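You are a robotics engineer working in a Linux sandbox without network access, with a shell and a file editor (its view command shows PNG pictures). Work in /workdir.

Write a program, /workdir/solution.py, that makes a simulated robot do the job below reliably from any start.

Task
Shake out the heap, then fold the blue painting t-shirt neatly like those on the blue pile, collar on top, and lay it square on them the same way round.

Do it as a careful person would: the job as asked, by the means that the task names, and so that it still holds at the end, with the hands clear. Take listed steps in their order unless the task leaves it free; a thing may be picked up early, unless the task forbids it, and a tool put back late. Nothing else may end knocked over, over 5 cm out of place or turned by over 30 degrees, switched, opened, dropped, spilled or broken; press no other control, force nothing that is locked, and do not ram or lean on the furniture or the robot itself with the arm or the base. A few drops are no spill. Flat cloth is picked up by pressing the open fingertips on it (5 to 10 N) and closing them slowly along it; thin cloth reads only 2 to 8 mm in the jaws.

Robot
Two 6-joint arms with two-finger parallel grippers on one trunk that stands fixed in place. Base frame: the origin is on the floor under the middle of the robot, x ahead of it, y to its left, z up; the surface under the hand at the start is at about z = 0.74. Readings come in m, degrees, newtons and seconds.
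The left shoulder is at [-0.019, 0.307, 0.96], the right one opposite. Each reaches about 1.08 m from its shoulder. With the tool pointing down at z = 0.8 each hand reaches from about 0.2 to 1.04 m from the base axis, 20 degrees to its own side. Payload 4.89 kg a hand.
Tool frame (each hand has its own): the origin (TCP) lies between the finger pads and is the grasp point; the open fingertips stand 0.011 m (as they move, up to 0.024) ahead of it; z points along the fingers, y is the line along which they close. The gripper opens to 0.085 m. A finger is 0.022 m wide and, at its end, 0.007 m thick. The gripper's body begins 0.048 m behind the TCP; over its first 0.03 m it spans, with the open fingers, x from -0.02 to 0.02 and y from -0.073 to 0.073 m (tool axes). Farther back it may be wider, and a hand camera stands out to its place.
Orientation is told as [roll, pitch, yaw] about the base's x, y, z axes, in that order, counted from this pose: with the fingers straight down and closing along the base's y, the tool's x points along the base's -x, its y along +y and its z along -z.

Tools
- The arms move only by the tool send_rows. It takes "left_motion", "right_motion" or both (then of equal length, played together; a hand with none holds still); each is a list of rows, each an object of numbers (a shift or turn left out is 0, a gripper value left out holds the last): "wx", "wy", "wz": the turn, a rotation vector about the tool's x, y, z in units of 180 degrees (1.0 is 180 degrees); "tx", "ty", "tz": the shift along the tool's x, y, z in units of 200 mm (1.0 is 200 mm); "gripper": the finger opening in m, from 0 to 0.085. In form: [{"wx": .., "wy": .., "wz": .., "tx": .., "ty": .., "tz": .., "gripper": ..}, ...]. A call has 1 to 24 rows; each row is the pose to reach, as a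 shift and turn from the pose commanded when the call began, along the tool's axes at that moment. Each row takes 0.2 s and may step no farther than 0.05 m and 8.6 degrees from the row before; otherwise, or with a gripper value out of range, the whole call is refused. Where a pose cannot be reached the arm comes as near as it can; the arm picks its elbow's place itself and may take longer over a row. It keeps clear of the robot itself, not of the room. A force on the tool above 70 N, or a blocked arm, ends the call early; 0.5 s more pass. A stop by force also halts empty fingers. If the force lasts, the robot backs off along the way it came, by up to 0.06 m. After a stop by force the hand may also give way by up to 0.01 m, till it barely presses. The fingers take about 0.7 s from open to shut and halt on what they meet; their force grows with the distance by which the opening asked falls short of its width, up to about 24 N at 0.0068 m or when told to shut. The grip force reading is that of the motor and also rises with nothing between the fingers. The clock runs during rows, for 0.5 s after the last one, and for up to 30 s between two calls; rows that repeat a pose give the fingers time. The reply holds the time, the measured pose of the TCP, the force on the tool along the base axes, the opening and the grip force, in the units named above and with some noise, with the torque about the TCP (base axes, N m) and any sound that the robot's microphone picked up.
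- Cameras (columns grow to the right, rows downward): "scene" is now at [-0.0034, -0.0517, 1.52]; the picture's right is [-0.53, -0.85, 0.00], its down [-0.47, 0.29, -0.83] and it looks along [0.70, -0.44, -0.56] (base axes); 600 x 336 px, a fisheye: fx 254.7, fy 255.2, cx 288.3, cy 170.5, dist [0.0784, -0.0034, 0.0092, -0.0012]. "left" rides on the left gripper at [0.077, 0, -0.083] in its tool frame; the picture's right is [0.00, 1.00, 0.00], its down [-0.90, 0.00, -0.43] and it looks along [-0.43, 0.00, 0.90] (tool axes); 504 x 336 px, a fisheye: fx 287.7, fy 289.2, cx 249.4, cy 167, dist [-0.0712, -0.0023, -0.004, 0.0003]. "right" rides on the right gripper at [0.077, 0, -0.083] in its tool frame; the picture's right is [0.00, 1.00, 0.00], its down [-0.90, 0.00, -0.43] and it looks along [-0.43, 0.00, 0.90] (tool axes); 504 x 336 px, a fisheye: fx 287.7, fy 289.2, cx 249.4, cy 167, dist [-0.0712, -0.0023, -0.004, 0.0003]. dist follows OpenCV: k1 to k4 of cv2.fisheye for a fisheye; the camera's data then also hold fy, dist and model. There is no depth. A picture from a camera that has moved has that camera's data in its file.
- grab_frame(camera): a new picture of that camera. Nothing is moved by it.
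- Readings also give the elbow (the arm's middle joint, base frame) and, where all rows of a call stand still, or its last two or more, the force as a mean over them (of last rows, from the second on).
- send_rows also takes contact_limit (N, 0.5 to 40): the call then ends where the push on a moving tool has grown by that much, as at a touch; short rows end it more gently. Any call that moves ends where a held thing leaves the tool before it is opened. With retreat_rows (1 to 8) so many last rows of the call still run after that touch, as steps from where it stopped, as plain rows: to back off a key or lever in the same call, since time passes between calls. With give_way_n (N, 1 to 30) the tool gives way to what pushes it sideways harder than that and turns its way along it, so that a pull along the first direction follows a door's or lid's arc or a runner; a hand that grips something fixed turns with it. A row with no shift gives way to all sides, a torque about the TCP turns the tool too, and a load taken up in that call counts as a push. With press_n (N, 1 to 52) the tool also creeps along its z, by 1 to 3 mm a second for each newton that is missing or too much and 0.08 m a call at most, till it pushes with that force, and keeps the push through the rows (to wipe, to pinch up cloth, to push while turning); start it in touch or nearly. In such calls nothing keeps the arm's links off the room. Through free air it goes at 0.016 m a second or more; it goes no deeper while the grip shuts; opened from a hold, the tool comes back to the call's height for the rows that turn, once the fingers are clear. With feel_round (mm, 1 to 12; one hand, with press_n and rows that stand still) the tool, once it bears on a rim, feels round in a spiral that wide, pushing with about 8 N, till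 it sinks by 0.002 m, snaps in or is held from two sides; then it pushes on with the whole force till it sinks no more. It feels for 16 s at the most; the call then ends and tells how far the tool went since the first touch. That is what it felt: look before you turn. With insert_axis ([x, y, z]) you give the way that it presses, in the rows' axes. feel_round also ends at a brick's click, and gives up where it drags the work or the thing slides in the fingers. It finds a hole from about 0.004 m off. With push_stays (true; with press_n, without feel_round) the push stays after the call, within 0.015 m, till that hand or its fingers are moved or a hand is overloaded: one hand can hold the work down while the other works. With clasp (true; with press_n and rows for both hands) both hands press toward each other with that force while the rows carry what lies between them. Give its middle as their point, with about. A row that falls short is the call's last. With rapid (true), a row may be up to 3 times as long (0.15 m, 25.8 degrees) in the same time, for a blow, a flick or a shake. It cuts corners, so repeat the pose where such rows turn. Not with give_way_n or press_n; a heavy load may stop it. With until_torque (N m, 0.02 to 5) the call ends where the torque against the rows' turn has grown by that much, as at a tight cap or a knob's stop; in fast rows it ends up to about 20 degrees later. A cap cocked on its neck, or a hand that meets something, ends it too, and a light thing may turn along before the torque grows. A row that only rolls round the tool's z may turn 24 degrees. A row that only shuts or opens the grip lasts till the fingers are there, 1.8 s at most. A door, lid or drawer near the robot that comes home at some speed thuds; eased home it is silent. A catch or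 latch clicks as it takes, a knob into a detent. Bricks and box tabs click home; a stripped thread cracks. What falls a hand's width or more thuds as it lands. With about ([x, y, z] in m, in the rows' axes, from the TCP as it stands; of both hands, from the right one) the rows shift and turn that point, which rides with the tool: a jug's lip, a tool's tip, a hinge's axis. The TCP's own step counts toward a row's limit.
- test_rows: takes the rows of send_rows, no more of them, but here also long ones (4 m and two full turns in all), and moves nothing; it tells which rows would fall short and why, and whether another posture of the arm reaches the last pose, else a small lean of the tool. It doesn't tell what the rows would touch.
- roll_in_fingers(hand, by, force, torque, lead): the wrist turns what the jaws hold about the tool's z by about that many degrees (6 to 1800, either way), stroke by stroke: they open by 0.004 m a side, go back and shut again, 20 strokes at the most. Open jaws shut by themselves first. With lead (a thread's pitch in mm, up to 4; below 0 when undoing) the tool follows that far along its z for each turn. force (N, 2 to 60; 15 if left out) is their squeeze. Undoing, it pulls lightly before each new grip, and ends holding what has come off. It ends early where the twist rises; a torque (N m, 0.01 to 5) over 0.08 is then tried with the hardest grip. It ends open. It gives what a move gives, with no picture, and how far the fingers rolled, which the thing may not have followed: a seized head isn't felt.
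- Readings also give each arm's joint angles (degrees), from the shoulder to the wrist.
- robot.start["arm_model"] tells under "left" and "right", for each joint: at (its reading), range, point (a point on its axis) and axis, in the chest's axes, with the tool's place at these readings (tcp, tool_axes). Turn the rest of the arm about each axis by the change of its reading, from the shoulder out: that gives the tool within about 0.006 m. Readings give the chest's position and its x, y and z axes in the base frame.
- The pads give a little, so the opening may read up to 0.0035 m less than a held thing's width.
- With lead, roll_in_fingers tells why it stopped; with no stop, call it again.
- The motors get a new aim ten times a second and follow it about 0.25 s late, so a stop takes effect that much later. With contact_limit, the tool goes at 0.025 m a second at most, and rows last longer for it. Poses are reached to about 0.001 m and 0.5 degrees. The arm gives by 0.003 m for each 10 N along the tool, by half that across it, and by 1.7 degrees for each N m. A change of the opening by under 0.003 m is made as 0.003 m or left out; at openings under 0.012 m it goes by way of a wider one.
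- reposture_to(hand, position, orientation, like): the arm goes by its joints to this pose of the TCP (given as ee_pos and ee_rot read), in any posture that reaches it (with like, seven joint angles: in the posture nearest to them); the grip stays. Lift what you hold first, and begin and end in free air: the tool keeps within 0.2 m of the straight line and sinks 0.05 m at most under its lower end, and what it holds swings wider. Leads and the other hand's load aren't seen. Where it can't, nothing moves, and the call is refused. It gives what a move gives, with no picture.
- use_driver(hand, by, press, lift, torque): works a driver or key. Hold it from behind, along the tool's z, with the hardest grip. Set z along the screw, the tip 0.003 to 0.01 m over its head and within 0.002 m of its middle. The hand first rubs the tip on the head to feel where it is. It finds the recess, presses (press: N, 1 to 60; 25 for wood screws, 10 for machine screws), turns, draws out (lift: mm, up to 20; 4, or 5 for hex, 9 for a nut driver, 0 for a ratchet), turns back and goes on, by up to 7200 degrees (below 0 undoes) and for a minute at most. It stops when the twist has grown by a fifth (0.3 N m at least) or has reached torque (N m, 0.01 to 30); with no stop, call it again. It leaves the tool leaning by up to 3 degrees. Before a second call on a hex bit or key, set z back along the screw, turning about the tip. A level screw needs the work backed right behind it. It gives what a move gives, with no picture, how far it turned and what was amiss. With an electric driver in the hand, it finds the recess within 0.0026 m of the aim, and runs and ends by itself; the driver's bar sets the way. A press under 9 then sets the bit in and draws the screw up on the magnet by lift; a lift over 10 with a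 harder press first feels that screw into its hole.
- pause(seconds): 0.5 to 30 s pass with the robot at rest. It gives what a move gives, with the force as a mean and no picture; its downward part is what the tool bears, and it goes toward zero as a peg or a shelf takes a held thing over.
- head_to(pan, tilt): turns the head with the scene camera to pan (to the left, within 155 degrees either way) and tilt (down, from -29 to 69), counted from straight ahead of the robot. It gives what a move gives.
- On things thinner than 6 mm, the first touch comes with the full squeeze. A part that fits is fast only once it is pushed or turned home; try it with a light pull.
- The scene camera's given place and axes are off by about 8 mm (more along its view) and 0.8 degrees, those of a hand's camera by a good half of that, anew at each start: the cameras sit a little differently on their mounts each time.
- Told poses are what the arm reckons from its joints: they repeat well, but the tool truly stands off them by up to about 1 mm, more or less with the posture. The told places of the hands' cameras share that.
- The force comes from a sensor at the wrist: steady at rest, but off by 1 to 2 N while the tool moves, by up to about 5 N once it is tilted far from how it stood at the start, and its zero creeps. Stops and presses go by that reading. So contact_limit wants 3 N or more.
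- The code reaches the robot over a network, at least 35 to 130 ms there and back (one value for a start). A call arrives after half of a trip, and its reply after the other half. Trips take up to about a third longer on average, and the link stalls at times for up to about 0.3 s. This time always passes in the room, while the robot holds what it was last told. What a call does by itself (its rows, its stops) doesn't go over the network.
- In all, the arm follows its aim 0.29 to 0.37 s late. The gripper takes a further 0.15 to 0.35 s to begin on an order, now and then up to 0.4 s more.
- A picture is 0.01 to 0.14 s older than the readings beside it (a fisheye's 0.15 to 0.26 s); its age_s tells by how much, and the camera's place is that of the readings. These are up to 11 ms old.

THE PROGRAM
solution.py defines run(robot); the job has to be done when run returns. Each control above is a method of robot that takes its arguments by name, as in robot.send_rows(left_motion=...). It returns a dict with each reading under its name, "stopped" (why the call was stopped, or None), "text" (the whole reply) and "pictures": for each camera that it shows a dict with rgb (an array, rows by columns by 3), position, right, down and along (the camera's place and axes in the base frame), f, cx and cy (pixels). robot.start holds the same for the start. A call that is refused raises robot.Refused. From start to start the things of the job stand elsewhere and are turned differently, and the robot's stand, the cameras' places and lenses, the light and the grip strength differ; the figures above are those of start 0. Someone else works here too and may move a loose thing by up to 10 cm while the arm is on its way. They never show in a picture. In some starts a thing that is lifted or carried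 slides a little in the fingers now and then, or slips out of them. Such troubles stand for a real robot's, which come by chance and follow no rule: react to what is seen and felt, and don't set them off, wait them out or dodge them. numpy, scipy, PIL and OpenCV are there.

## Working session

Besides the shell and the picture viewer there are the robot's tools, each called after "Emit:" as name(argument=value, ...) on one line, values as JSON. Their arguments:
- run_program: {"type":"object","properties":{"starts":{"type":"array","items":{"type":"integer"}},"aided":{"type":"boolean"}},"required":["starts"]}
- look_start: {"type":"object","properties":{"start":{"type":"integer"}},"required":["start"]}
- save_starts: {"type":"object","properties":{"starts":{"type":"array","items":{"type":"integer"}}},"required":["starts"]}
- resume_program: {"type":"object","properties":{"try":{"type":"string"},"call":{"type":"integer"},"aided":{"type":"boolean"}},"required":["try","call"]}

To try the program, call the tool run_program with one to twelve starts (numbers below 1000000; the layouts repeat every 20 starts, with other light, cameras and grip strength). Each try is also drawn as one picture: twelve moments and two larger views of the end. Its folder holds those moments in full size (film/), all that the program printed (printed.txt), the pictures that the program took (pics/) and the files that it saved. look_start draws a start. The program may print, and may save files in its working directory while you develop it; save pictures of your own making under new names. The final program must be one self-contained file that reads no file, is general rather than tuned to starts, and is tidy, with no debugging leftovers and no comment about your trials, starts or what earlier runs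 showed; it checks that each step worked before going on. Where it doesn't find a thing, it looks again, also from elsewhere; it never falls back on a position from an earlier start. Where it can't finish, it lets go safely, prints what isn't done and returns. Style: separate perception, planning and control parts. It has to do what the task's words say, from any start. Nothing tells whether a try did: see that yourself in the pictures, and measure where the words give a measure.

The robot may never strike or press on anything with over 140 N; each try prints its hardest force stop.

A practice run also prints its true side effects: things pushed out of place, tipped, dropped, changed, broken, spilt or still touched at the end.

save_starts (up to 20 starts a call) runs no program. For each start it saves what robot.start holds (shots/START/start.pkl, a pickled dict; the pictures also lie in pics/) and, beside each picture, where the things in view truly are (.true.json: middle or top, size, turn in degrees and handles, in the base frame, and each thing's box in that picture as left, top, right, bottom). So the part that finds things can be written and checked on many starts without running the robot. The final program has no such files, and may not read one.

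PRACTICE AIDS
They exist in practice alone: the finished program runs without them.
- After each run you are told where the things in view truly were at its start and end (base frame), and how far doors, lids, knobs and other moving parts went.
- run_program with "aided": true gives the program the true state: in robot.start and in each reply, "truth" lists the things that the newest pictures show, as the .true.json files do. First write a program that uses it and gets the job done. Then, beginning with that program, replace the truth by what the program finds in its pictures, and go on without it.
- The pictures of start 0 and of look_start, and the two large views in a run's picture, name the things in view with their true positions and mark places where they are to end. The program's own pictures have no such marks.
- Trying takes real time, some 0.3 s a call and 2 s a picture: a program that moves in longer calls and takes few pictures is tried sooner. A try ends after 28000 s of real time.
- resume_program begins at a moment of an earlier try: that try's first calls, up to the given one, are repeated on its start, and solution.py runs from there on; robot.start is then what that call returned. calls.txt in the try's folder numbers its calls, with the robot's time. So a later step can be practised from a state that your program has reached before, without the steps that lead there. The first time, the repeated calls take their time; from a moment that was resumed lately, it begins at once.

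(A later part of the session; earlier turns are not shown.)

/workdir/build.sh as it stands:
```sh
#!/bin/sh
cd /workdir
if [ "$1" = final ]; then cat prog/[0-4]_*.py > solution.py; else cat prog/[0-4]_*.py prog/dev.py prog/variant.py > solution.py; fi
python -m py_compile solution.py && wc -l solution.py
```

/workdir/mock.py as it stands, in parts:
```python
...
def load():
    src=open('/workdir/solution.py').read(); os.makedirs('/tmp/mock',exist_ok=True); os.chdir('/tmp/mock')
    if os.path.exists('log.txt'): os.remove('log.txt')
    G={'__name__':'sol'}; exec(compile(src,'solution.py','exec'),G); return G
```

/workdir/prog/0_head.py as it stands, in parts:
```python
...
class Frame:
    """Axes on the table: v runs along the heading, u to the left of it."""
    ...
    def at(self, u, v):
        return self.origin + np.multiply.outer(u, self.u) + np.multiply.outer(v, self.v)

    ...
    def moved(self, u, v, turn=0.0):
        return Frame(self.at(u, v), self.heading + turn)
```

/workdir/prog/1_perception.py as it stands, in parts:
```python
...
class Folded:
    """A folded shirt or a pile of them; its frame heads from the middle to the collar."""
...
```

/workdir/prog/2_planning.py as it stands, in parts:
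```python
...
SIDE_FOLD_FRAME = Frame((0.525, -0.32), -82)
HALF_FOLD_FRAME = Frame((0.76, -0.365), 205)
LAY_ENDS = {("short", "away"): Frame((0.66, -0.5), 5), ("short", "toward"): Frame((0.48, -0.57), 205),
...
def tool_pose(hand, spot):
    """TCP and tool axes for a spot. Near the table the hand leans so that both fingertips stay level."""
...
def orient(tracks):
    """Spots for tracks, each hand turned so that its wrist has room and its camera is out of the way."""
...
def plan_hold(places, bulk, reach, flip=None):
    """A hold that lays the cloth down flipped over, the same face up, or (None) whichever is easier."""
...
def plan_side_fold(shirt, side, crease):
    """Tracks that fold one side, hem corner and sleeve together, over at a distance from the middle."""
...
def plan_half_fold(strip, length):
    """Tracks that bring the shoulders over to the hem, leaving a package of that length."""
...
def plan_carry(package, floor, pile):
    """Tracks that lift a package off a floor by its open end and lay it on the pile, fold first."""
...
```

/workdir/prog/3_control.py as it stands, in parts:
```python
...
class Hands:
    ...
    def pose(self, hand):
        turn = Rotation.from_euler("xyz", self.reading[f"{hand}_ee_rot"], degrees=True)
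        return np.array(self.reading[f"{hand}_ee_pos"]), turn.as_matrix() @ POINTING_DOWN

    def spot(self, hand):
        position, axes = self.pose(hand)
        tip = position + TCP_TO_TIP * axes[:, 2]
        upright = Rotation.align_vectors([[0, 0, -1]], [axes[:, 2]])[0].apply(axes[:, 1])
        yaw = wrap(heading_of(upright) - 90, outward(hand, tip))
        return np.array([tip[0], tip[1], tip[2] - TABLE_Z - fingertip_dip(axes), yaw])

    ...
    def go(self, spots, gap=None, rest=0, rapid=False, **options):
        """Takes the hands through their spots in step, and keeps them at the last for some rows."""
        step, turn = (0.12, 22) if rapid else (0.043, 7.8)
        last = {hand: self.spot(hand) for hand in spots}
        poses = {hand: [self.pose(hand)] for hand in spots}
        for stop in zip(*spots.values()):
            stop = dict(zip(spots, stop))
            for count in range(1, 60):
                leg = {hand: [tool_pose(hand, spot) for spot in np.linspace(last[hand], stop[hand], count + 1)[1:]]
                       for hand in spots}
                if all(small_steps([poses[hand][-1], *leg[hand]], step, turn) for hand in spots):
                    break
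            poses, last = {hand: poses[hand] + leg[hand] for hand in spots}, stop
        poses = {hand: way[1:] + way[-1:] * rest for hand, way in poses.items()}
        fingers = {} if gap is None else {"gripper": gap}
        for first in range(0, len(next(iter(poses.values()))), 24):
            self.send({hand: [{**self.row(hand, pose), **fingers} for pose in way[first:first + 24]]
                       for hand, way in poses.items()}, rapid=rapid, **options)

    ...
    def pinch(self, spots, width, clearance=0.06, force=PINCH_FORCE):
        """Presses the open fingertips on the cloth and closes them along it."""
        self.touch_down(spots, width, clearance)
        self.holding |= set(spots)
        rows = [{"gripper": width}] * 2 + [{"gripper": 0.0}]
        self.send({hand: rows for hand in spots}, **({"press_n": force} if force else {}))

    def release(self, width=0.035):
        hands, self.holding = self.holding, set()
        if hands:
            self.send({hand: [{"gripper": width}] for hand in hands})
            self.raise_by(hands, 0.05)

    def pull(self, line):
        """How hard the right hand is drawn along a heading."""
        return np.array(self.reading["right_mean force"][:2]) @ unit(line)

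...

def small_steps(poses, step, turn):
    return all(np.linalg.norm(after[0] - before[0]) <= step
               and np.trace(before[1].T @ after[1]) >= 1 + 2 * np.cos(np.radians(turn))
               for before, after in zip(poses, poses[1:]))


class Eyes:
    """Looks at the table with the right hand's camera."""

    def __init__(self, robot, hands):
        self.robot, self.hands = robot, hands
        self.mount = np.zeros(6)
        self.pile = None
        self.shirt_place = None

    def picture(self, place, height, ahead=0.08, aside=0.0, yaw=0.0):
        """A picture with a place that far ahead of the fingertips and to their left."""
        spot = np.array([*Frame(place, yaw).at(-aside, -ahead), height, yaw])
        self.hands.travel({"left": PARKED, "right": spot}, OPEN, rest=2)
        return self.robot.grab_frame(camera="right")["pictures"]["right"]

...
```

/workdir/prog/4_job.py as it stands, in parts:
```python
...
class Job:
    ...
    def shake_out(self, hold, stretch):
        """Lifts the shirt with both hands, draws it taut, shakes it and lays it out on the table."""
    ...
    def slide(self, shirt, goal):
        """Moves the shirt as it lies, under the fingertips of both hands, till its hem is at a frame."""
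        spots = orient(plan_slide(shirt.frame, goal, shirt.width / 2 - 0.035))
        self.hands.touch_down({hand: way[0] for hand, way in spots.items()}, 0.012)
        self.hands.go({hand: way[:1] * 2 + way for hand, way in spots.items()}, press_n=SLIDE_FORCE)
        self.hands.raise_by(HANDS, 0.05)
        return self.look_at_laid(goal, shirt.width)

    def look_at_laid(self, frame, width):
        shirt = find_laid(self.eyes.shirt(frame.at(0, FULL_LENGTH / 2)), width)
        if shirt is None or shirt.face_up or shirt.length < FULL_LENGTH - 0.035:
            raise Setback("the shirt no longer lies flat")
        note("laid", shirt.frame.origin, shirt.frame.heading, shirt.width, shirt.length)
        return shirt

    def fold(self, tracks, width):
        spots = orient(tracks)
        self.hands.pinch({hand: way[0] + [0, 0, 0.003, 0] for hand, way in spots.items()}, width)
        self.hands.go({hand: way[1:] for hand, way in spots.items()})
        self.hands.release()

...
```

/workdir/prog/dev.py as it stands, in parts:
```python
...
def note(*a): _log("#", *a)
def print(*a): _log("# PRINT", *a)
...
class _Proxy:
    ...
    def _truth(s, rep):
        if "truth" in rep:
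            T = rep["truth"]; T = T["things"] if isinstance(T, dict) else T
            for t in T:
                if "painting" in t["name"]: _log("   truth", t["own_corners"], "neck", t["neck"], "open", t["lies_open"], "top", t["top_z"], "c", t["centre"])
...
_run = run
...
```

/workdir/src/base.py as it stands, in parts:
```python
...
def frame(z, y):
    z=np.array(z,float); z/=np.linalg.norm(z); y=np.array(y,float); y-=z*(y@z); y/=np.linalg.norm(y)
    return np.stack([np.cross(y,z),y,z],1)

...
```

```bash
cd /workdir && cat prog/4_job.py prog/dev.py prog/variant.py; cat mock.py
```

```text
# ------------------------------------------------------------------- the job

TAUT = 0.8
MAX_SPAN = 0.5
THIN_GRIP = 0.003
PACKAGE_HEIGHT = 0.02
ROUNDS = 14


class Job:
    def __init__(self, robot):
        self.hands = Hands(robot)
        self.eyes = Eyes(robot, self.hands)
        self.collar_tries = 0

    def do(self):
        self.eyes.survey()
        for _ in range(ROUNDS):
            try:
                shirt = self.flatten()
                if shirt is not None:
                    self.stack(*self.fold_in_half(self.fold_sides(shirt)))
                    return
            except Setback as setback:
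                print("Looking again:", setback)
                self.put_down()
        raise Setback("the shirt is not folded and stacked")

    def flatten(self):
        """Returns the shirt if it lies open and face down; else takes one step toward that."""
        patch = self.eyes.shirt()
        shirt = find_laid(patch)
        if shirt is None:
            self.shake_out(plan_hold(far_ends(patch), patch.centre, "short"), stretch=True)
            return None
        tips = [shirt.sleeve_tip(side) for side in (1, -1)]
        sleeves_out = all(abs(u) > BODY_WIDTH / 2 + 0.02 for u, _ in tips)
        lies_open = shirt.length > FULL_LENGTH - 0.035
        if lies_open and not shirt.face_up:
            return shirt
        if shirt.face_up and sleeves_out:
            places = [inside(patch, shirt.frame.at(*tip), 0.014) for tip in tips]
            self.shake_out(plan_hold(places, shirt.frame.origin, "short", flip=True), stretch=True)
        elif not shirt.face_up and self.collar_tries < 3:
            self.turn_collar_out(shirt)
        else:
            places = [inside(patch, shirt.frame.at(*shirt.hem_corner(side))) for side in (1, -1)]
            self.shake_out(plan_hold(places, shirt.frame.at(0, 0.2), "long", flip=shirt.face_up), stretch=False)
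        return None

    def shake_out(self, hold, stretch):
        """Lifts the shirt with both hands, draws it taut, shakes it and lays it out on the table."""
        hands = self.hands
        span = np.linalg.norm(hold.grips["left"] - hold.grips["right"])
        closing = hold.line + 90 - hold.turn()

        def spots(stations, span):
            tracks = hold.tracks(stations, span)
            return orient({hand: [(grip, 0.002, closing), (grip, 0.15, closing), *tracks[hand]]
                           for hand, grip in hold.grips.items()})

        lift = spots([hold.hanging()], span)
        yaws = {hand: way[-1][3] for hand, way in lift.items()}

        def aloft(stations, span):
            return {hand: [np.array([*place, height, yaws[hand]]) for place, height, _ in track]
                    for hand, track in hold.tracks(stations, span).items()}

        hands.pinch({hand: way[0] for hand, way in lift.items()}, 0.03, clearance=0.13)
        hands.go({hand: way[1:] for hand, way in lift.items()}, rest=3)
        slack = hands.pull(hold.line)
        while stretch and span < MAX_SPAN and hands.pull(hold.line) - slack < TAUT:
            span += 0.03 if span < 0.37 else 0.012
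            hands.go(aloft([hold.hanging()], span), rest=3)
            note("span", span, hands.pull(hold.line) - slack)
        hands.shake()
        hands.go(aloft(hold.stroke(), span))
        hands.release()
        self.eyes.shirt_place = hold.end.at(0, -hold.drop / 2)
        self.collar_tries = 0

    def turn_collar_out(self, shirt):
        """Takes the collar alone, without pressing, off the body that it lies on and turns it out."""
        self.collar_tries += 1
        expected = shirt.frame.moved(0, 2 * shirt.edges.middle(shirt.edges.far, 0.04) - FULL_LENGTH + 0.02, 180)
        collar, fit = find_collar(self.eyes.camera(expected.origin, 0.17, 0.0), expected, 0.04, 0.007)
        note("collar", fit, collar.origin, shirt.frame.local(collar.origin), shirt.frame.local(expected.origin))
        way = orient(plan_collar_flip(shirt, collar if fit > 0.3 else expected))["right"]
        height = 0.0035
        for _ in range(3):
            try:
                self.hands.pinch({"right": way[0] + [0, 0, height, 0]}, 0.028, clearance=0.04, force=None)
            except Setback:
                height -= 0.001
            else:
                if self.hands.gap("right") < THIN_GRIP:
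                    self.hands.go({"right": way[1:]})
                    self.hands.release()
                    self.eyes.shirt_place = shirt.frame.at(0, FULL_LENGTH / 2 + 0.03)
                    return
                height += 0.0015
            self.hands.release()

    def slide(self, shirt, goal):
        """Moves the shirt as it lies, under the fingertips of both hands, till its hem is at a frame."""
        spots = orient(plan_slide(shirt.frame, goal, shirt.width / 2 - 0.035))
        self.hands.touch_down({hand: way[0] for hand, way in spots.items()}, 0.012)
        self.hands.go({hand: way[:1] * 2 + way for hand, way in spots.items()}, press_n=SLIDE_FORCE)
        self.hands.raise_by(HANDS, 0.05)
        return self.look_at_laid(goal, shirt.width)

    def look_at_laid(self, frame, width):
        shirt = find_laid(self.eyes.shirt(frame.at(0, FULL_LENGTH / 2)), width)
        if shirt is None or shirt.face_up or shirt.length < FULL_LENGTH - 0.035:
            raise Setback("the shirt no longer lies flat")
        note("laid", shirt.frame.origin, shirt.frame.heading, shirt.width, shirt.length)
        return shirt

    def fold(self, tracks, width):
        spots = orient(tracks)
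        self.hands.pinch({hand: way[0] + [0, 0, 0.003, 0] for hand, way in spots.items()}, width)
        self.hands.go({hand: way[1:] for hand, way in spots.items()})
        self.hands.release()

    def fold_sides(self, shirt):
        """Folds both sides and their sleeves onto the back, to the width of the pile."""
        width = self.eyes.pile.width
        shirt = self.slide(shirt, SIDE_FOLD_FRAME)
        body = shirt.width
        self.fold(plan_side_fold(shirt, -1, width / 2), 0.03)
        shirt = self.look_at_laid(shirt.frame, (body + width) / 2)
        middle = shirt.width / 2 - body / 2
        crease = np.clip(width - shirt.width / 2, middle + width / 2 - 0.008, middle + width / 2 + 0.008)
        self.fold(plan_side_fold(shirt, 1, crease), 0.03)
        return self.look_at_laid(shirt.frame, width)

    def fold_in_half(self, strip):
        """Folds the shoulders down onto the hem; returns the package and the camera that saw it."""
        strip = self.slide(strip, HALF_FOLD_FRAME)
        length = min(self.eyes.pile.length, strip.length / 2 + 0.008)
        self.fold(plan_half_fold(strip, length), 0.035)
        patch = self.eyes.shirt(strip.frame.at(0, length / 2), 0.26, 0.02, PACKAGE_HEIGHT)
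        package = measure_folded(patch, PACKAGE_HEIGHT)
        if package is None:
            raise Setback("the fold in half did not bring the front on top")
        note("package", package.frame.origin, package.frame.heading, package.width, package.length, package.fill)
        return package, patch.camera

    def stack(self, package, seen_by):
        """Carries the package by its open end onto the pile."""
        self.eyes.find_pile(self.eyes.pile.frame.origin, self.eyes.pile.height)
        pile = self.eyes.pile
        note("pile", pile.frame.origin, pile.frame.heading, pile.width, pile.length, pile.height, self.eyes.mount)
        spots = orient(plan_carry(package, 0.0, pile))
        self.hands.pinch({hand: way[0] for hand, way in spots.items()}, 0.035)
        self.hands.go({hand: way[1:] for hand, way in spots.items()})
        self.lay_off(pile)
        camera = self.eyes.camera(pile.frame.origin, 0.28, 0.03)
        placed = follow_print(seen_by, package, camera, pile.frame, pile.height + PACKAGE_HEIGHT)
        note("placed", placed and (pile.frame.local(placed.origin), placed.heading - pile.frame.heading))

    def lay_off(self, pile):
        self.hands.release()

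    def put_down(self):
        """Lays down whatever the hands still hold, clear of the pile, and lets go."""
        hands = self.hands
        holders = [hand for hand in hands.holding if hands.gap(hand) >= EMPTY_GAP]
        hands.holding = set(holders)
        if len(holders) == 1 and hands.spot(holders[0])[2] > 0.1:
            hand, = holders
            if hand == "right":
                hands.travel({"left": PARKED}, OPEN)
            else:
                hands.travel({"right": np.array([0.45, -0.75, 0.35, 0.0])}, OPEN)
            track = [(hands.spot(hand)[:2], 0.5), ((0.42, -0.42), 0.5), ((0.66, -0.36), 0.03)]
            hands.go({hand: [np.array([*place, height, hands.spot(hand)[3]]) for place, height in track]})
        hands.holding = set(HANDS)
        hands.release()


def run(robot):
    job = Job(robot)
    try:
        job.do()
    except (Setback, robot.Refused) as trouble:
        job.put_down()
        print("Not done:", trouble)


# ---- development harness
import time as _time, pickle as _pickle
_T0 = _time.time()
def _fmt(a):
    if isinstance(a, (float, np.floating)): return f"{a:.4f}"
    if isinstance(a, (tuple, list, np.ndarray)): return "[" + " ".join(_fmt(x) for x in a) + "]"
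    return str(a)
def _log(*a):
    with open("log.txt", "a") as f: f.write(" ".join(_fmt(x) for x in a) + "\n")
def note(*a): _log("#", *a)
def print(*a): _log("# PRINT", *a)
STARTS=[[0.4205, -0.5288, 1.0613], [0.4528, -0.5085, 1.055], [0.3382, -0.4999, 1.0824], [0.4233, -0.6439, 1.0675], [0.506, -0.5686, 1.0777], [0.4202, -0.5981, 1.0645], [0.5199, -0.5713, 1.0413], [0.5004, -0.6189, 1.1113], [0.4502, -0.6249, 1.0178], [0.4454, -0.5945, 1.0321], [0.3625, -0.5436, 1.07], [0.369, -0.5216, 1.0715], [0.4022, -0.4545, 1.034], [0.473, -0.5247, 1.0318], [0.3393, -0.5174, 1.0256], [0.4059, -0.5656, 1.063], [0.4299, -0.5626, 1.0106], [0.3663, -0.5486, 1.0808], [0.4152, -0.5858, 1.0324], [0.4141, -0.4803, 1.0353]]
class _Proxy:
    def __init__(s, r): s.r = r; s.start = r.start; s.Refused = r.Refused; s.n = 0; s.calls = 0
    def _truth(s, rep):
        if "truth" in rep:
            T = rep["truth"]; T = T["things"] if isinstance(T, dict) else T
            for t in T:
                if "painting" in t["name"]: _log("   truth", t["own_corners"], "neck", t["neck"], "open", t["lies_open"], "top", t["top_z"], "c", t["centre"])
    def send_rows(s, **k):
        s.calls += 1
        rep = s.r.send_rows(**k)
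        n = len(k.get("left_motion") or k.get("right_motion"))
        import sys; f = sys._getframe(1); names = []
        while f and f.f_code.co_name != "do": names.append(f.f_code.co_name); f = f.f_back
        _log(f"[{rep['time_s']:.1f}s/{_time.time()-_T0:.0f}] c{s.calls}", "/".join(names[::-1][:-1][:5]), n, "stop:", rep["stopped"], *[f"{h[0]}: {rep[h+'_ee_pos']} {rep[h+'_ee_rot']} F{rep[h+'_wrist_force']} g{rep[h+'_finger_gap']} {rep[h+'_gripper_force']}" for h in HANDS if h + "_motion" in k])
        ex = {a: v for a, v in rep.items() if not (a in ("stopped", "text", "pictures", "truth", "time_s", "chest position", "chest axes", "head pan, tilt") or "joints allow" in a or a.split("_", 1)[-1] in ("ee_pos", "ee_rot", "wrist_force", "moment", "finger_gap", "gripper_force", "elbow", "joint angles", "mean force"))}
        if ex: _log("   EXTRA", ex)
        if "release" in names and "raise_by" in names: s._truth(rep)
        return rep
    def grab_frame(s, **k):
        s.calls += 1
        rep = s.r.grab_frame(**k); s.n += 1
        _pickle.dump(rep, open(f"snap_{s.n:02d}.pkl", "wb")); _log(f"   snap {s.n} c{s.calls}"); s._truth(rep)
        return rep
    def __getattr__(s, a): return getattr(s.r, a)
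_run = run
def run(robot):
    k = int(np.argmin(np.linalg.norm(np.array(STARTS) - robot.start["right_ee_pos"], axis=1)))
    note("layout", k)
    variant(k)
    _run(_Proxy(robot))
def variant(k):
    pass
import sys, pickle, numpy as np, os
from scipy.spatial.transform import Rotation as Rot
import kin
class Refused(Exception): pass
def segdist(a,b,c,d):
    t=np.linspace(0,1,12)[:,None]; A=a+(b-a)*t; B=c+(d-c)*t
    return np.linalg.norm(A[:,None]-B[None],axis=2).min()
def caps(h,q):
    p,R,pts,ax=kin.fk(h,q); s=ax[1]*np.sign(ax[1]@(pts[1]-pts[0]))
    sh=pts[0]+s*0.138; el=pts[2]; elo=el+s*0.131
    w2=pts[4]; w3=w2+ax[4]*(ax[4]@(pts[5]-w2))
    return {'upper':(sh,elo,0.06),'elbow':(el-s*0.04,elo+s*0.04,0.06),'fore':(el,pts[3],0.045),'w1':(pts[3],w2,0.05),'w2':(w2-(w3-w2)*0.35,w3,0.042),'w3':(w3-R[:,2]*0.04,p-R[:,2]*0.13,0.047),
            'grip':(p-R[:,2]*0.07+R[:,1]*0.045,p-R[:,2]*0.07-R[:,1]*0.045,0.028),'cam':(p-R[:,2]*0.09,p-R[:,2]*0.09+R[:,0]*0.08,0.022)}
class Mock:
    Refused=Refused
    def __init__(s,k,truth=None):
        s.start=pickle.load(open(f'/workdir/shots/{k}/start.pkl','rb')); s.truth=truth; s.t=0; s.n=0
        s.q={h:np.array(s.start[h+'_joint angles'])[kin.IDX] for h in ('left','right')}; s.g={'left':.085,'right':.085}
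        if truth: s.start['truth']=truth(s)
    def rep(s):
        r=dict(s.start); r['time_s']=s.t; r['pictures']={}; r.pop('arm_model')
        for h in s.q:
            p,R,_,_=kin.fk(h,s.q[h]); r[h+'_ee_pos']=[round(float(v),4) for v in p]; r[h+'_ee_rot']=[round(float(v),2) for v in Rot.from_matrix(R@kin.DOWN.T).as_euler('xyz',degrees=True)]
            r[h+'_joint angles']=[round(float(v),1) for v in np.insert(s.q[h],2,0)]; r[h+'_finger_gap']=max(s.g[h],0.003)
        if s.truth: r['truth']=s.truth(s)
        return r
    def send_rows(s,left_motion=None,right_motion=None,rapid=False,**kw):
        s.n+=1; M={h:m for h,m in (('left',left_motion),('right',right_motion)) if m}; P={h:kin.fk(h,s.q[h])[:2] for h in M}; msg={}
        n=len(next(iter(M.values()))); assert all(len(m)==n for m in M.values()) and n<=24
        prev={h:(np.zeros(3),np.eye(3)) for h in M}
        for i in range(n):
            for h,m in M.items():
                r=m[i]; t=np.array([r.get(k,0) for k in ('tx','ty','tz')])*0.2; W=Rot.from_rotvec(np.array([r.get(k,0) for k in ('wx','wy','wz')])*np.pi).as_matrix()
                f=3 if rapid else 1
                if np.linalg.norm(t-prev[h][0])>0.05*f+1e-6 or np.degrees(Rot.from_matrix(prev[h][1].T@W).magnitude())>8.6*f: raise Refused(f'step too long {h} row {i}')
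                prev[h]=(t,W); p,R=P[h]
                s.q[h],e=kin.ik(h,p+R@t,R@W,s.q[h]); s.g[h]=r.get('gripper',s.g[h])
                if e>0.001: msg[h+' short']=(i,round(e,3),s.q[h].round())
                if min(abs(s.q[h][4]),180-abs(s.q[h][4]))<20: msg[h+' wrist singular']=(i,s.q[h].round())
            C={h:caps(h,s.q[h]) for h in s.q}
            for a,A in C['left'].items():
                for b,B in C['right'].items():
                    d=segdist(A[0],A[1],B[0],B[1])-A[2]-B[2]
                    if d<0.012 and d<msg.get('close',(9,))[0]: msg['close']=(round(d,3),a,b,i)
            for h in C:
                for a,A in C[h].items():
                    for e in A[:2]:
                        if e[0]>0.28 and e[2]-A[2]<0.75: msg[h+' low']=(a,i,round(e[2]-A[2],3))
                        if e[0]+A[2]>0.84 and e[2]+A[2]>1.28 or e[0]+A[2]>1.04: msg[h+' shelf/wall']=(a,i,e.round(2))
        if msg: print('call',s.n,'t',round(s.t,1),{h:kin.fk(h,s.q[h])[0].round(2) for h in M},msg)
        s.t+=n*0.2+0.6
        return s.rep()
    def grab_frame(s,camera): return {'pictures':{camera:s.start['pictures'][camera]},'text':'','stopped':None}
    def head_to(s,**k): return s.rep()
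    def pause(s,seconds): s.t+=seconds; return s.rep()
def load():
    src=open('/workdir/solution.py').read(); os.makedirs('/tmp/mock',exist_ok=True); os.chdir('/tmp/mock')
    if os.path.exists('log.txt'): os.remove('log.txt')
    G={'__name__':'sol'}; exec(compile(src,'solution.py','exec'),G); return G
```

```bash
cd /workdir && cat > m2.py <<'EOF'
import mock, numpy as np, sys, json, glob, types
G=mock.load(); globals().update({k:v for k,v in G.items() if not k.startswith('_') and k!='print'})
class M(mock.Mock):
    def rep(s):
        r=super().rep(); 
        pl,pr=np.array(r['left_ee_pos']),np.array(r['right_ee_pos']); d=pl-pr; n=np.linalg.norm(d)
        r['right_mean force']=list(d/n*max(0,(n-0.425)*100)); r['stopped']=None
        return r
def laid(frame,width,length,sleeves=(1,-1)):
    L=types.SimpleNamespace(frame=frame,width=width,length=length,face_up=False)
    L.hem_corner=lambda side: np.array([side*width/2,0.0])
    L.sleeve_tip=lambda side: np.array([side*(width/2+0.078),0.305])
    return L
def step(name,f):
    t=R.t
    try: f()
    except (Setback,mock.Refused) as e: print('   !!',name,repr(e))
    print('  ',name,round(R.t-t,1))
for k in map(int,sys.argv[1:]):
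    R=M(k); J=Job(R); H=J.hands; E=J.eyes
    T=json.load(open(sorted(glob.glob(f'/workdir/shots/{k}/*scene*.true.json')+glob.glob(f'/workdir/shots/{k}/*/*scene*.true.json'))[0])); T=T['things'] if isinstance(T,dict) else T
    p=[t for t in T if 'pile' in t['name']][0]; 
    pc=np.array(p.get('centre',p.get('top'))[:2]); yaw=[v for a,v in p.items() if 'yaw' in a or 'turn' in a][0]
    pile=Folded(Frame(pc,yaw+90),0.189,0.229,0.042,1); print('layout',k,pc,yaw)
    mark=pile.frame.at(0,-0.05)
    def survey():
        E.picture((0.53,-0.25),0.46)
        for view in ((0.24, 0.0, 0.0, 0), (0.44, 0.18, 0.15, 0), (0.44, 0.04, -0.2, 0),(0.28, 0.06, 0.0, 65), (0.2, 0.08, 0.06, -55)): E.picture(mark,*view)
        E.picture(pc,0.24,0.03)
    step('survey',survey)
    E.pile=pile
    for flip in (None,True,False):
        step('look',lambda:E.picture((0.59,-0.38),0.46,0.11))
        step(f'shake {flip}',lambda:J.shake_out(plan_hold([np.array([0.545,-0.29]),np.array([0.648,-0.47])],np.array([0.62,-0.36]),'short',flip),True))
    fr=Frame((0.37,-0.52),5); sh=laid(fr,0.315,0.33)
    step('look',lambda:E.picture(fr.at(0,0.2),0.46,0.11))
    J.look_at_laid=lambda frame,width:(E.picture(frame.at(0,0.21),0.46,0.11),laid(frame,width,0.43))[1]
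    step('slide',lambda:J.slide(laid(fr,0.315,0.43),SIDE_FOLD_FRAME))
    step('side1',lambda:J.fold(plan_side_fold(laid(SIDE_FOLD_FRAME,0.315,0.43),-1,0.0945),0.03))
    step('look',lambda:J.look_at_laid(SIDE_FOLD_FRAME,0.2))
    step('side2',lambda:J.fold(plan_side_fold(laid(SIDE_FOLD_FRAME,0.315,0.43),1,0.0945),0.03))
    step('look',lambda:J.look_at_laid(SIDE_FOLD_FRAME,0.2))
    step('slide',lambda:J.slide(laid(SIDE_FOLD_FRAME,0.189,0.43),HALF_FOLD_FRAME))
    step('half',lambda:J.fold(plan_half_fold(laid(HALF_FOLD_FRAME,0.189,0.43),0.222),0.035))
    step('look',lambda:E.picture(HALF_FOLD_FRAME.at(0,0.11),0.26,0.02))
    step('look',lambda:E.picture(pc,0.24,0.03))
    pk=Folded(HALF_FOLD_FRAME.moved(0,0.11,180),0.189,0.222,0.02,1)
    def carry():
        spots=orient(plan_carry(pk,0.0,pile)); H.pinch({h:w[0] for h,w in spots.items()},0.035); H.go({h:w[1:] for h,w in spots.items()}); H.release()
    step('carry',carry)
    print('total',R.t)
EOF
ls shots/0 shots/0/pics; python - <<'EOF'
import json,glob
print(open(glob.glob('/workdir/shots/0/**/*scene*.true.json',recursive=True)[0]).read()[:2500])
EOF
time python m2.py 0
```

```text
shots/0:
pics
start.pkl

shots/0/pics:
000_left.json
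000_left.png
000_left.true.json
000_right.json
000_right.png
000_right.true.json
000_scene.json
000_scene.png
000_scene.true.json
{"time_s": 0.0, "things": [{"name": "blue painting t-shirt", "centre": [0.592, -0.39, 0.772], "corners": [[0.493, -0.354, 0.742], [0.663, -0.488, 0.744], [0.694, -0.439, 0.744], [0.545, -0.272, 0.748]], "top_z": 0.851, "own_corners": [[0.671, -0.384, 0.741], [0.599, -0.393, 0.741], [0.543, -0.291, 0.741], [0.647, -0.466, 0.741]], "lies_open": 0.2, "neck": [0.508, -0.366, 0.745], "box": [259, 214, 306, 261]}, {"name": "folded blue t-shirt", "centre": [0.705, -0.018, 0.771], "size": [0.189, 0.229, 0.021], "yaw": -97.0, "tilt": 0, "foot_top_z": [0.761, 0.782], "box": [159, 226, 212, 282]}, {"name": "folded blue t-shirt", "centre": [0.715, -0.022, 0.75], "size": [0.189, 0.229, 0.021], "yaw": -99.0, "tilt": 0, "foot_top_z": [0.738, 0.762], "box": [163, 261, 210, 284]}]}Traceback (most recent call last):
  File "/workdir/m2.py", line 22, in <module>
    p=[t for t in T if 'pile' in t['name']][0];
      ~~~~~~~~~~~~~~~~~~~~~~~~~~~~~~~~~~~~~^^^
IndexError: list index out of range

real	0m0.585s
user	0m0.581s
sys	0m0.083s
```

```bash
cd /workdir && sed -i "s/if 'pile' in t\['name'\]/if 'folded' in t['name']/" m2.py && time python m2.py 0
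```

```text
layout 0 [ 0.705 -0.018] -97.0
   survey 12.4
   look 1.8
call 24 t 38.8 {'left': array([ 0.64, -0.28,  0.78]), 'right': array([ 0.68, -0.72,  0.78])} {'close': (np.float64(0.008), 'w1', 'elbow', 1)}
   shake None 29.8
   look 2.2
call 43 t 70.8 {'left': array([ 0.64, -0.28,  0.78]), 'right': array([ 0.68, -0.72,  0.78])} {'close': (np.float64(0.008), 'w1', 'elbow', 1)}
   shake True 29.8
   look 2.2
call 61 t 100.0 {'left': array([ 0.61, -0.26,  1.13]), 'right': array([ 0.79, -0.66,  1.13])} {'right shelf/wall': ('grip', 4, array([ 0.82, -0.64,  1.27]))}
   shake False 30.8
   look 2.2
   slide 10.6
   side1 9.4
   look 2.2
   side2 9.4
   look 2.2
   slide 10.8
call 90 t 155.8 {'left': array([ 0.37, -0.46,  0.83]), 'right': array([ 0.44, -0.6 ,  0.83])} {'close': (np.float64(-0.016), 'w3', 'w2', 6)}
call 91 t 157.8 {'left': array([ 0.37, -0.46,  0.77]), 'right': array([ 0.44, -0.6 ,  0.77])} {'close': (np.float64(-0.019), 'w3', 'w2', 2)}
call 92 t 159.0 {'left': array([ 0.37, -0.46,  0.77]), 'right': array([ 0.44, -0.6 ,  0.77])} {'close': (np.float64(-0.019), 'w3', 'w2', 2)}
call 93 t 160.2 {'left': array([ 0.67, -0.32,  0.78]), 'right': array([ 0.73, -0.46,  0.78])} {'close': (np.float64(-0.017), 'w3', 'w2', 0)}
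   half 10.8
   look 2.2
   look 1.8
   carry 12.8
total 183.4000000000001
real	0m2.618s
user	0m2.768s
sys	0m0.052s
```

```bash
cd /workdir && cat e.py; cat kin.py; ls runs
```

```text
ORDER=[0,1,3,6,8,10,14,15,4,9,11,13]
def st1(b,tail):
    own=np.array(truth(b)['own_corners']); t1=own[2][1]>own[3][1]
    if t1: L=([0.545,-0.293],-40); R=([0.648,-0.477],75)
    else:  L=([0.543,-0.284],-80); R=([0.646,-0.467],-40)
    pinch3(b,w=0.035,hover=0.13,left=L,right=R)
    yl,yr=L[1]-20,R[1]-20
    d=np.array([0.1,-0.995,0]); half=0.218
    C=[np.array(c) for c in [[0.5,-0.42,1.12],[0.37,-0.46,1.10],[0.43,-0.49,1.02]]+tail]
    path(b,'lay',left=[([*L[0],0.9],L[1],None)]+[(c-d*half,yl,None) for c in C],right=[([*R[0],0.9],R[1],None)]+[(c+d*half,yr,None) for c in C])
    b.grip(left=0.04,right=0.04)
    look(b,'a',left=True)
def run(robot):
    b=Bot(robot); k=which(robot); j=ORDER.index(k); print('start',k,j)
    tail=[[0.66,-0.50,0.785]]
    if j==8: tail=[[0.60,-0.5,0.90],[0.60,-0.5,0.865],[0.54,-0.5,0.84],[0.52,-0.5,0.80],[0.53,-0.5,0.775],[0.68,-0.5,0.775]]
    if j==9: tail=[[0.60,-0.5,0.90],[0.60,-0.5,0.865],[0.54,-0.5,0.83],[0.48,-0.5,0.775],[0.68,-0.5,0.775]]
    st1(b,tail)
    o,u,v,own,L=sframe(b); hv=heading(v)
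    if j<8:
        n=o+v*(L+0.005); y=wrap(hv-90,-30)
        pinch3(b,w=[0.03,0.04][j%2],right=(n,y),force=0,z=[0.002,0.003][j//2%2],mode=j//4)
        path(b,'unfold',step=0.035,right=[(at(n+v*0.04,0.82),y,None),(at(n+v*0.13,0.87),y,None),(at(n+v*0.22,0.83),y,None),(at(n+v*0.27,0.775),y,None)])
        b.grip(right=0.04); look(b,'b',c=(0.62,-0.5))
    elif j>=10:
        a,c=(own[1],own[0]) if own[1][1]>own[0][1] else (own[0],own[1])
        a=a+v*0.012-u*0.012; c=c+v*0.012+u*0.012
        yl=hv-90; yr=hv+90
        pinch3(b,left=(a,yl),right=(c,yr),hover=0.1,w=0.035)
        half=np.linalg.norm(a-c)/2+[0.004,0.009][j%2]; d=np.array([0.15,-0.989,0]); yl+=8-hv; yr+=8-hv
        C=[np.array([0.52,-0.48,1.0]),np.array([0.45,-0.45,1.26]),np.array([0.33,-0.46,1.235]),np.array([0.41,-0.49,1.17]),np.array([0.60,-0.49,1.02]),np.array([0.82,-0.44,0.78])]
        path(b,'lay',left=[(c-d*half,yl,None) for c in C],right=[(c+d*half,yr,None) for c in C])
        b.grip(left=0.04,right=0.04); look(b,'b',left=True,c=(0.6,-0.47))
    o,u,v,own,L=sframe(b); hv=heading(v); print('flat',L,hv)
    if L<0.37: return
    turn=wrap(-90-hv,0,360); c0=o+v*0.21; c1=np.array([0.56,-0.51])
    if j in (0,1,2,3,8,10):
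        pmove(b,c0,c1,turn,right=(c0,wrap(hv-90+(90 if j in (1,3) else 0),-turn/2),0.085))
    elif turn<0:
        pmove(b,c0,c1,turn,left=(o+u*0.12+v*0.035,0,0.01),right=(o-u*0.11+v*0.34,45,0.01))
    else:
        pmove(b,c0,c1,turn,left=(o-u*0.11+v*0.035,-90,0.01),right=(o+u*0.11+v*0.34,-45,0.01))
    look(b,'c',left=True,c=(0.54,-0.5))
    o,u,v,own,L=sframe(b); hv=heading(v)
    if L<0.37: return
    for s in (-1,1):
        if j in (8,9):
            p=o+u*s*0.09+v*0.015; q=o+u*s*0.09+v*0.395
            pinch3(b,w=0.035,left=(p,hv+180),right=(q,hv+180))
            W=[(-0.01,0.03,0.05),(-0.05,0.08,0.15),(-0.045,0.075,0.13),(0,0.045,0.06),(0.01,0.012,0.012)]
            b.go('under',step=0.035,left=[tcp('left',p+u*s*d,hv+180,0.003,z)+(None,) for d,z,_ in W],right=[tcp('right',q+u*s*d,hv+180,0.003,z)+(None,) for d,_,z in W])
            b.grip(left=0.03,right=0.03); up(b,('left','right'))
        else:
            S=np.array(truth(b)['own_corners'])[2:,:2]; S=S[np.argmax(s*(S-o)@u)]
            su,sv=(np.array([s*(S-o)@u,(S-o)@v])+[0.19,0.29])/2
            if su<0.17: su,sv=0.15,0.3
            hu=[0.148,0.14][j%2]; f=0.09
            fold2(b,peak=[0.8,1.0][j//2%2],left=(o+u*s*hu+v*0.015,o+u*s*(2*f-hu+0.01)+v*0.015,hv+180),right=(o+u*s*su+v*sv,o+u*s*(2*f-su+0.01)+v*sv,hv+180))
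        look(b,'de'[s>0],left=True,c=(0.54,-0.5))
    o,u,v,own,L=sframe(b); hv=heading(v); c0=o+v*0.21
    turn=wrap((0 if j in (8,9) else 180)-hv,0,360)
    pmove(b,c0,np.array([0.57,-0.385]),turn,right=(c0,wrap(hv-90,-turn/2),0.085),z=0.006)
    look(b,'f',c=(0.54,-0.42))
    o,u,v,own,L=sframe(b); hv=heading(v)
    P=pile(robot); ph=P['yaw']+90; pv=rot2([1,0],ph); pu=rot2(pv,90); pc=np.array(P['centre'][:2])
    if j in (8,9):
        m=o+v*0.215; pinch3(b,w=0.035,z=0.004,left=(m+u*0.07,hv-90),right=(m-u*0.07,hv+90))
        near=pc-pv*0.105
        W=[(m,hv,0.27),(near+pv*0.2,ph,0.28),(near+pv*0.2,ph,0.245),(near+pv*0.13,ph,0.2),(near+pv*0.05,ph,0.13),(near,ph,0.06)]
    else:
        hv=wrap(hv,0); p=o+v*0.385; q=o+v*0.05
        fold2(b,peak=0.9,zend=0.015,n=10,left=(p-u*0.07,q-u*0.07,hv-90),right=(p+u*0.07,q+u*0.07,hv+90))
        look(b,'g',left=True,c=(0.62,-0.42))
        pinch3(b,w=0.04,z=0.008,left=(q-u*0.07,hv-90),right=(q+u*0.07,hv+90))
        near=pc-pv*0.11
        W=[(q+v*0.05,hv,0.11),(q+v*0.16,hv,0.24),(near,ph,0.25),(near+pv*0.01,ph,0.21),(near+pv*0.07,ph,0.18),(near+pv*0.135,ph,0.12),(near+pv*0.175,ph,0.055)]
    b.go('carry',step=0.04,**{h:[tcp(h,c+rot2([0,s*0.07],a),a-90*s,0.003,z)+(None,) for c,a,z in W] for h,s in (('left',1),('right',-1))})
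    b.grip(left=0.03,right=0.03); up(b,('left','right'))
    b.go('look',step=0.12,turn=22,rapid=True,left=([pc[0]-0.04,pc[1],1.1],ori(),0.085),right=([0.5,-0.5,1.1],ori(),0.085)); b.snap('left','h')
import pickle, numpy as np
from scipy.spatial.transform import Rotation as Rot
S=pickle.load(open('/workdir/shots/0/start.pkl','rb')); M=S['arm_model']; CH=np.array([0,0,0.96])
DOWN = np.diag([-1.0, 1.0, -1.0])
def ori(roll=0, pitch=0, yaw=0):
    return Rot.from_euler('xyz', [roll, pitch, yaw], degrees=True).as_matrix() @ DOWN
def frame(z, y):
    z=np.array(z,float); z/=np.linalg.norm(z); y=np.array(y,float); y-=z*(y@z); y/=np.linalg.norm(y)
    return np.stack([np.cross(y,z),y,z],1)
IDX=[0,1,3,4,5,6]
def rv(a,t):
    K=np.array([[0,-a[2],a[1]],[a[2],0,-a[0]],[-a[1],a[0],0]]); return np.eye(3)+np.sin(t)*K+(1-np.cos(t))*K@K
def fk(h,q):
    m=M[h]; R=np.eye(3); t=np.zeros(3); pts=[]; axs=[]
    for k,i in enumerate(IDX):
        a=np.array(m['axis'][i]); a=a/np.linalg.norm(a); p=np.array(m['point'][i])
        pts.append(R@p+t+CH); axs.append(R@a)
        Ri=rv(a,np.radians(q[k]-m['at'][i])); t=R@(p-Ri@p)+t; R=R@Ri
    return R@np.array(m['tcp'])+t+CH, R@np.array(m['tool_axes']).T, np.array(pts), np.array(axs)
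def ik(h,p,R,q,it=40):
    q=np.array(q,float); rg=np.array(M[h]['range'])[IDX]
    for _ in range(it):
        p0,R0,pts,axs=fk(h,q)
        e=np.r_[p-p0,0.3*Rot.from_matrix(R@R0.T).as_rotvec()]
        if np.linalg.norm(e)<2e-4: break
        J=np.vstack([np.cross(axs,p0-pts).T,0.3*axs.T])
        d=np.degrees(J.T@np.linalg.solve(J@J.T+1e-4*np.eye(6),e)); d*=min(1,10/np.abs(d).max())
        q=np.clip(q+d,rg[:,0],rg[:,1])
    return q,np.linalg.norm(e)
def home(h): return np.array(M[h]['at'])[IDX]
def track(h,ways,q=None,verbose=True):
    q=home(h) if q is None else q; worst=0
    for p,R in ways:
        p=np.array(p,float); p0,R0,_,_=fk(h,q); w=Rot.from_matrix(R0.T@R).as_rotvec()
        n=int(max(np.linalg.norm(p-p0)/0.05,np.linalg.norm(w)/0.15))+1; e=0; j6=[]
        for i in range(1,n+1):
            q,ei=ik(h,p0+(p-p0)*i/n,R0@Rot.from_rotvec(w*i/n).as_matrix(),q); e=max(e,ei); j6.append(q[4])
        worst=max(worst,e)
        if verbose: print(h,p,'q',q.round(),'err',round(e,3),'j6',round(min(j6)),round(max(j6)),'elbow',fk(h,q)[2][2].round(2))
    return q,worst
if __name__=='__main__':
    track('left',[([0.4,0.25,1.1],frame([0.15,-1,0],[1,0,0])),([0.42,-0.31,0.97],frame([0.3,-1,0],[1,0.3,0]))])
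    track('left',[([0.4,-0.05,1.1],frame([0.6,-1,0],[1,0,0])),([0.42,-0.31,0.97],frame([0.5,-1,0],[1,0.3,0]))])
    for lean in (0,20,30,45):
        out=[]
        for x in (0.35,0.4,0.5,0.6,0.7,0.8,0.9):
            q=home('left'); last=None
            for y in np.arange(0.1,-0.8,-0.01):
                d=np.array([x-0.06,y-0.42,0]); d/=np.linalg.norm(d); a=np.radians(lean)
                R=Rot.from_rotvec(np.cross([0,0,-1],d)*a).as_matrix()@ori()
                q,e=ik('left',np.array([x,y,0.76]),R,q,100)
                if e<1e-3 and q[2]>10: last=y
            out.append((x,round(float(last),2)))
        print(lean,out)
002_start0
003_start0
003_start1
003_start4
003_start9
004_start0
005_start0
006_start0
007_start0
008_start0
009_start0
009_start1
010_start0
010_start1
010_start11
010_start13
010_start16
010_start18
010_start19
010_start2
010_start3
010_start4
010_start5
010_start9
011_start0
011_start1
011_start11
011_start13
011_start16
011_start18
011_start2
011_start3
011_start4
011_start5
011_start6
011_start9
012_start0
012_start1
012_start10
012_start11
012_start13
012_start14
012_start15
012_start3
012_start4
012_start6
012_start8
012_start9
```

```bash
cd /workdir && cat > m3.py <<'EOF'
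exec(open('m2.py').read().split("for k in map")[0])
pile=Folded(Frame((0.705,-0.018),-7),0.189,0.229,0.042,1)
for o,h in [((0.77,-0.39),180),((0.77,-0.39),186),((0.77,-0.38),190),((0.78,-0.37),195),((0.80,-0.39),186),((0.8,-0.38),190)]:
    HF=Frame(o,h); print(o,h)
    R=M(0); J=Job(R); H=J.hands; E=J.eyes
    J.look_at_laid=lambda frame,width:(E.picture(frame.at(0,0.21),0.46,0.11),laid(frame,width,0.43))[1]
    J.look_at_laid(SIDE_FOLD_FRAME,0.2)
    step('slide',lambda:J.slide(laid(SIDE_FOLD_FRAME,0.189,0.43),HF))
    step('half',lambda:J.fold(plan_half_fold(laid(HF,0.189,0.43),0.222),0.035))
    step('look',lambda:E.picture(HF.at(0,0.11),0.26,0.02))
    pk=Folded(HF.moved(0,0.11,180),0.189,0.222,0.02,1)
    def carry():
        spots=orient(plan_carry(pk,0.0,pile)); H.pinch({h:w[0] for h,w in spots.items()},0.035); H.go({h:w[1:] for h,w in spots.items()}); H.release()
    step('carry',carry)
EOF
python m3.py
```

```text
(0.77, -0.39) 180
   slide 12.2
   half 10.6
   look 2.6
   carry 13.0
(0.77, -0.39) 186
   slide 12.2
call 7 t 13.8 {'left': array([ 0.37, -0.36,  0.83]), 'right': array([ 0.39, -0.5 ,  0.83])} {'close': (np.float64(0.008), 'w3', 'w1', 5)}
call 8 t 15.6 {'left': array([ 0.37, -0.36,  0.77]), 'right': array([ 0.39, -0.5 ,  0.77])} {'close': (np.float64(0.008), 'w3', 'w1', 0)}
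call 9 t 16.8 {'left': array([ 0.37, -0.36,  0.77]), 'right': array([ 0.39, -0.5 ,  0.77])} {'close': (np.float64(0.008), 'w3', 'w1', 0)}
call 10 t 18.0 {'left': array([ 0.7 , -0.32,  0.78]), 'right': array([ 0.71, -0.47,  0.78])} {'close': (np.float64(0.009), 'w3', 'w1', 0)}
   half 10.6
   look 2.4
   carry 13.0
(0.77, -0.38) 190
   !! slide Refused('step too long left row 21')
   slide 3.0
call 5 t 4.6 {'left': array([ 0.65, -0.22,  0.81]), 'right': array([ 0.55, -0.27,  0.83])} {'close': (np.float64(-0.044), 'w3', 'w3', 8)}
   !! half Refused('step too long left row 0')
   half 2.4
   !! look Refused('step too long left row 0')
   look 0.0
   !! carry Refused('step too long left row 0')
   carry 0.0
(0.78, -0.37) 195
   slide 12.4
call 7 t 14.0 {'left': array([ 0.38, -0.4 ,  0.83]), 'right': array([ 0.42, -0.54,  0.83])} {'close': (np.float64(-0.01), 'w3', 'w1', 5)}
call 8 t 15.8 {'left': array([ 0.38, -0.4 ,  0.77]), 'right': array([ 0.42, -0.54,  0.77])} {'close': (np.float64(-0.01), 'w3', 'w1', 2)}
call 9 t 17.0 {'left': array([ 0.38, -0.4 ,  0.77]), 'right': array([ 0.42, -0.54,  0.77])} {'close': (np.float64(-0.01), 'w3', 'w1', 2)}
call 10 t 18.2 {'left': array([ 0.7 , -0.31,  0.78]), 'right': array([ 0.74, -0.46,  0.78])} {'close': (np.float64(-0.01), 'w3', 'w1', 0)}
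   half 10.6
   look 2.2
   carry 12.8
(0.8, -0.39) 186
   slide 12.0
   half 10.6
   look 2.8
   carry 13.8
(0.8, -0.38) 190
   slide 12.0
call 7 t 13.6 {'left': array([ 0.4 , -0.38,  0.83]), 'right': array([ 0.43, -0.52,  0.83])} {'close': (np.float64(0.004), 'w3', 'w1', 5)}
call 8 t 15.4 {'left': array([ 0.4 , -0.38,  0.77]), 'right': array([ 0.43, -0.52,  0.77])} {'close': (np.float64(0.004), 'w3', 'w1', 0)}
call 9 t 16.6 {'left': array([ 0.4 , -0.38,  0.77]), 'right': array([ 0.43, -0.52,  0.77])} {'close': (np.float64(0.004), 'w3', 'w1', 0)}
call 10 t 17.8 {'left': array([ 0.72, -0.31,  0.78]), 'right': array([ 0.75, -0.46,  0.78])} {'close': (np.float64(0.005), 'w3', 'w1', 0)}
   half 10.6
   look 2.6
   carry 13.0
```

```bash
cd /workdir && python - <<'EOF'
import re
p='prog/3_control.py'; s=open(p).read()
old=s[s.index("        step, turn = (0.12, 22) if rapid"):s.index("        fingers = {} if gap is None")]
new='''        limits = (0.12, 22) if rapid else (0.043, 7.8)
        last = {hand: self.spot(hand) for hand in spots}
        poses = {hand: [self.pose(hand)] for hand in spots}
        for stop in zip(*spots.values()):
            stop = dict(zip(spots, stop))
            count = max(steps_between(poses[hand][-1], tool_pose(hand, stop[hand]), *limits) for hand in spots)
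            for share in np.linspace(0, 1, count + 1)[1:]:
                goals = {hand: tool_pose(hand, last[hand] + share * (stop[hand] - last[hand])) for hand in spots}
                parts = max(steps_between(poses[hand][-1], goals[hand], *np.multiply(1.08, limits)) for hand in spots)
                for hand in spots:
                    poses[hand] += poses_between(poses[hand][-1], goals[hand], parts)
            last = stop
        poses = {hand: way[1:] + way[-1:] * rest for hand, way in poses.items()}
'''
s=s.replace(old,new)
old=s[s.index("def small_steps"):s.index("class Eyes")]
new='''def steps_between(start, end, step, turn):
    angle = np.degrees(Rotation.from_matrix(start[1].T @ end[1]).magnitude())
    return 1 + int(max(np.linalg.norm(end[0] - start[0]) / step, angle / turn))


def poses_between(start, end, count):
    turn = Rotation.from_matrix(start[1].T @ end[1]).as_rotvec()
    return [(start[0] + share * (end[0] - start[0]), start[1] @ Rotation.from_rotvec(share * turn).as_matrix())
            for share in np.linspace(0, 1, count + 1)[1:]]


'''
s=s.replace(old,new)
open(p,'w').write(s)
p='prog/2_planning.py'; s=open(p).read()
s=s.replace("Frame((0.76, -0.365), 205)","Frame((0.79, -0.39), 183)")
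open(p,'w').write(s)
p='prog/dev.py'; s=open(p).read()
s=s.replace('''        if "release" in names and "raise_by" in names: s._truth(rep)
''','''        if "release" in names and "raise_by" in names: s._truth(rep)
        if rep["time_s"] > LIMIT: raise _Done()
''').replace("class _Proxy:","LIMIT = 230\nclass _Done(BaseException): pass\nclass _Proxy:").replace("    _run(_Proxy(robot))","""    try: _run(_Proxy(robot))
    except _Done: note("time limit")
    except Exception:
        import traceback; note("CRASH", traceback.format_exc())""")
open(p,'w').write(s)
EOF
./build.sh && python m2.py 0 1 2 3 4 5 6 7 8 9 10 11 12 13 14 15 16 17 18 19 | grep -v "^   [a-z]" | cut -c1-200 | awk '!/call 2[0-9] |call 4[0-9] |call 6[0-9] /'
```

```text
1009 solution.py
layout 0 [ 0.705 -0.018] -97.0
total 183.40000000000012
layout 1 [ 0.811 -0.124] -88.0
total 182.6000000000001Traceback (most recent call last):
  File "/workdir/m2.py", line 22, in <module>
    p=[t for t in T if 'folded' in t['name']][0];
      ~~~~~~~~~~~~~~~~~~~~~~~~~~~~~~~~~~~~~~~^^^
IndexError: list index out of range
```

```bash
cd /workdir && python - <<'EOF'
s=open('m2.py').read()
i=s.index("    T=json.load"); j=s.index("    p=[t for t")
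s=s[:i]+"    T=[t for f in glob.glob(f'/workdir/shots/{k}/pics/*.true.json') for t in json.load(open(f))['things'] if 'folded' in t['name']]\n    if not T: continue\n    T.sort(key=lambda t:-t['centre'][2])\n"+s[j:]
open('m2.py','w').write(s)
EOF
python m2.py 2 3 4 5 6 7 8 9 10 11 12 13 14 15 16 17 18 19 | grep -v "^   [a-z]" | cut -c1-200 | awk '!/call 2[0-9] |call 4[0-9] |call 6[0-9] /'
```

```text
layout 3 [ 0.727 -0.118] -80.0
total 182.4000000000001
layout 4 [ 0.663 -0.058] -105.0
total 182.60000000000008
layout 6 [ 0.794 -0.119] -87.0
total 182.8000000000001
layout 8 [ 0.773 -0.039] -70.0
total 183.40000000000012
layout 9 [ 0.659 -0.066] -79.0
total 182.60000000000008
layout 10 [ 0.681 -0.061] -109.0
total 182.60000000000008
layout 11 [ 0.662 -0.036] -95.0
total 183.00000000000009
layout 13 [ 0.655 -0.052] -97.0
total 182.80000000000007
layout 14 [ 0.673 -0.077] -88.0
total 182.4000000000001
layout 15 [ 0.656 -0.06 ] -74.0
total 182.4000000000001
layout 16 [ 0.781 -0.004] -91.0
total 183.80000000000013
layout 17 [ 0.679 -0.044] -111.0
total 183.00000000000009
layout 18 [ 0.695 -0.127] -79.0
total 181.60000000000008
layout 19 [ 0.769 -0.134] -76.0
total 181.60000000000008
```

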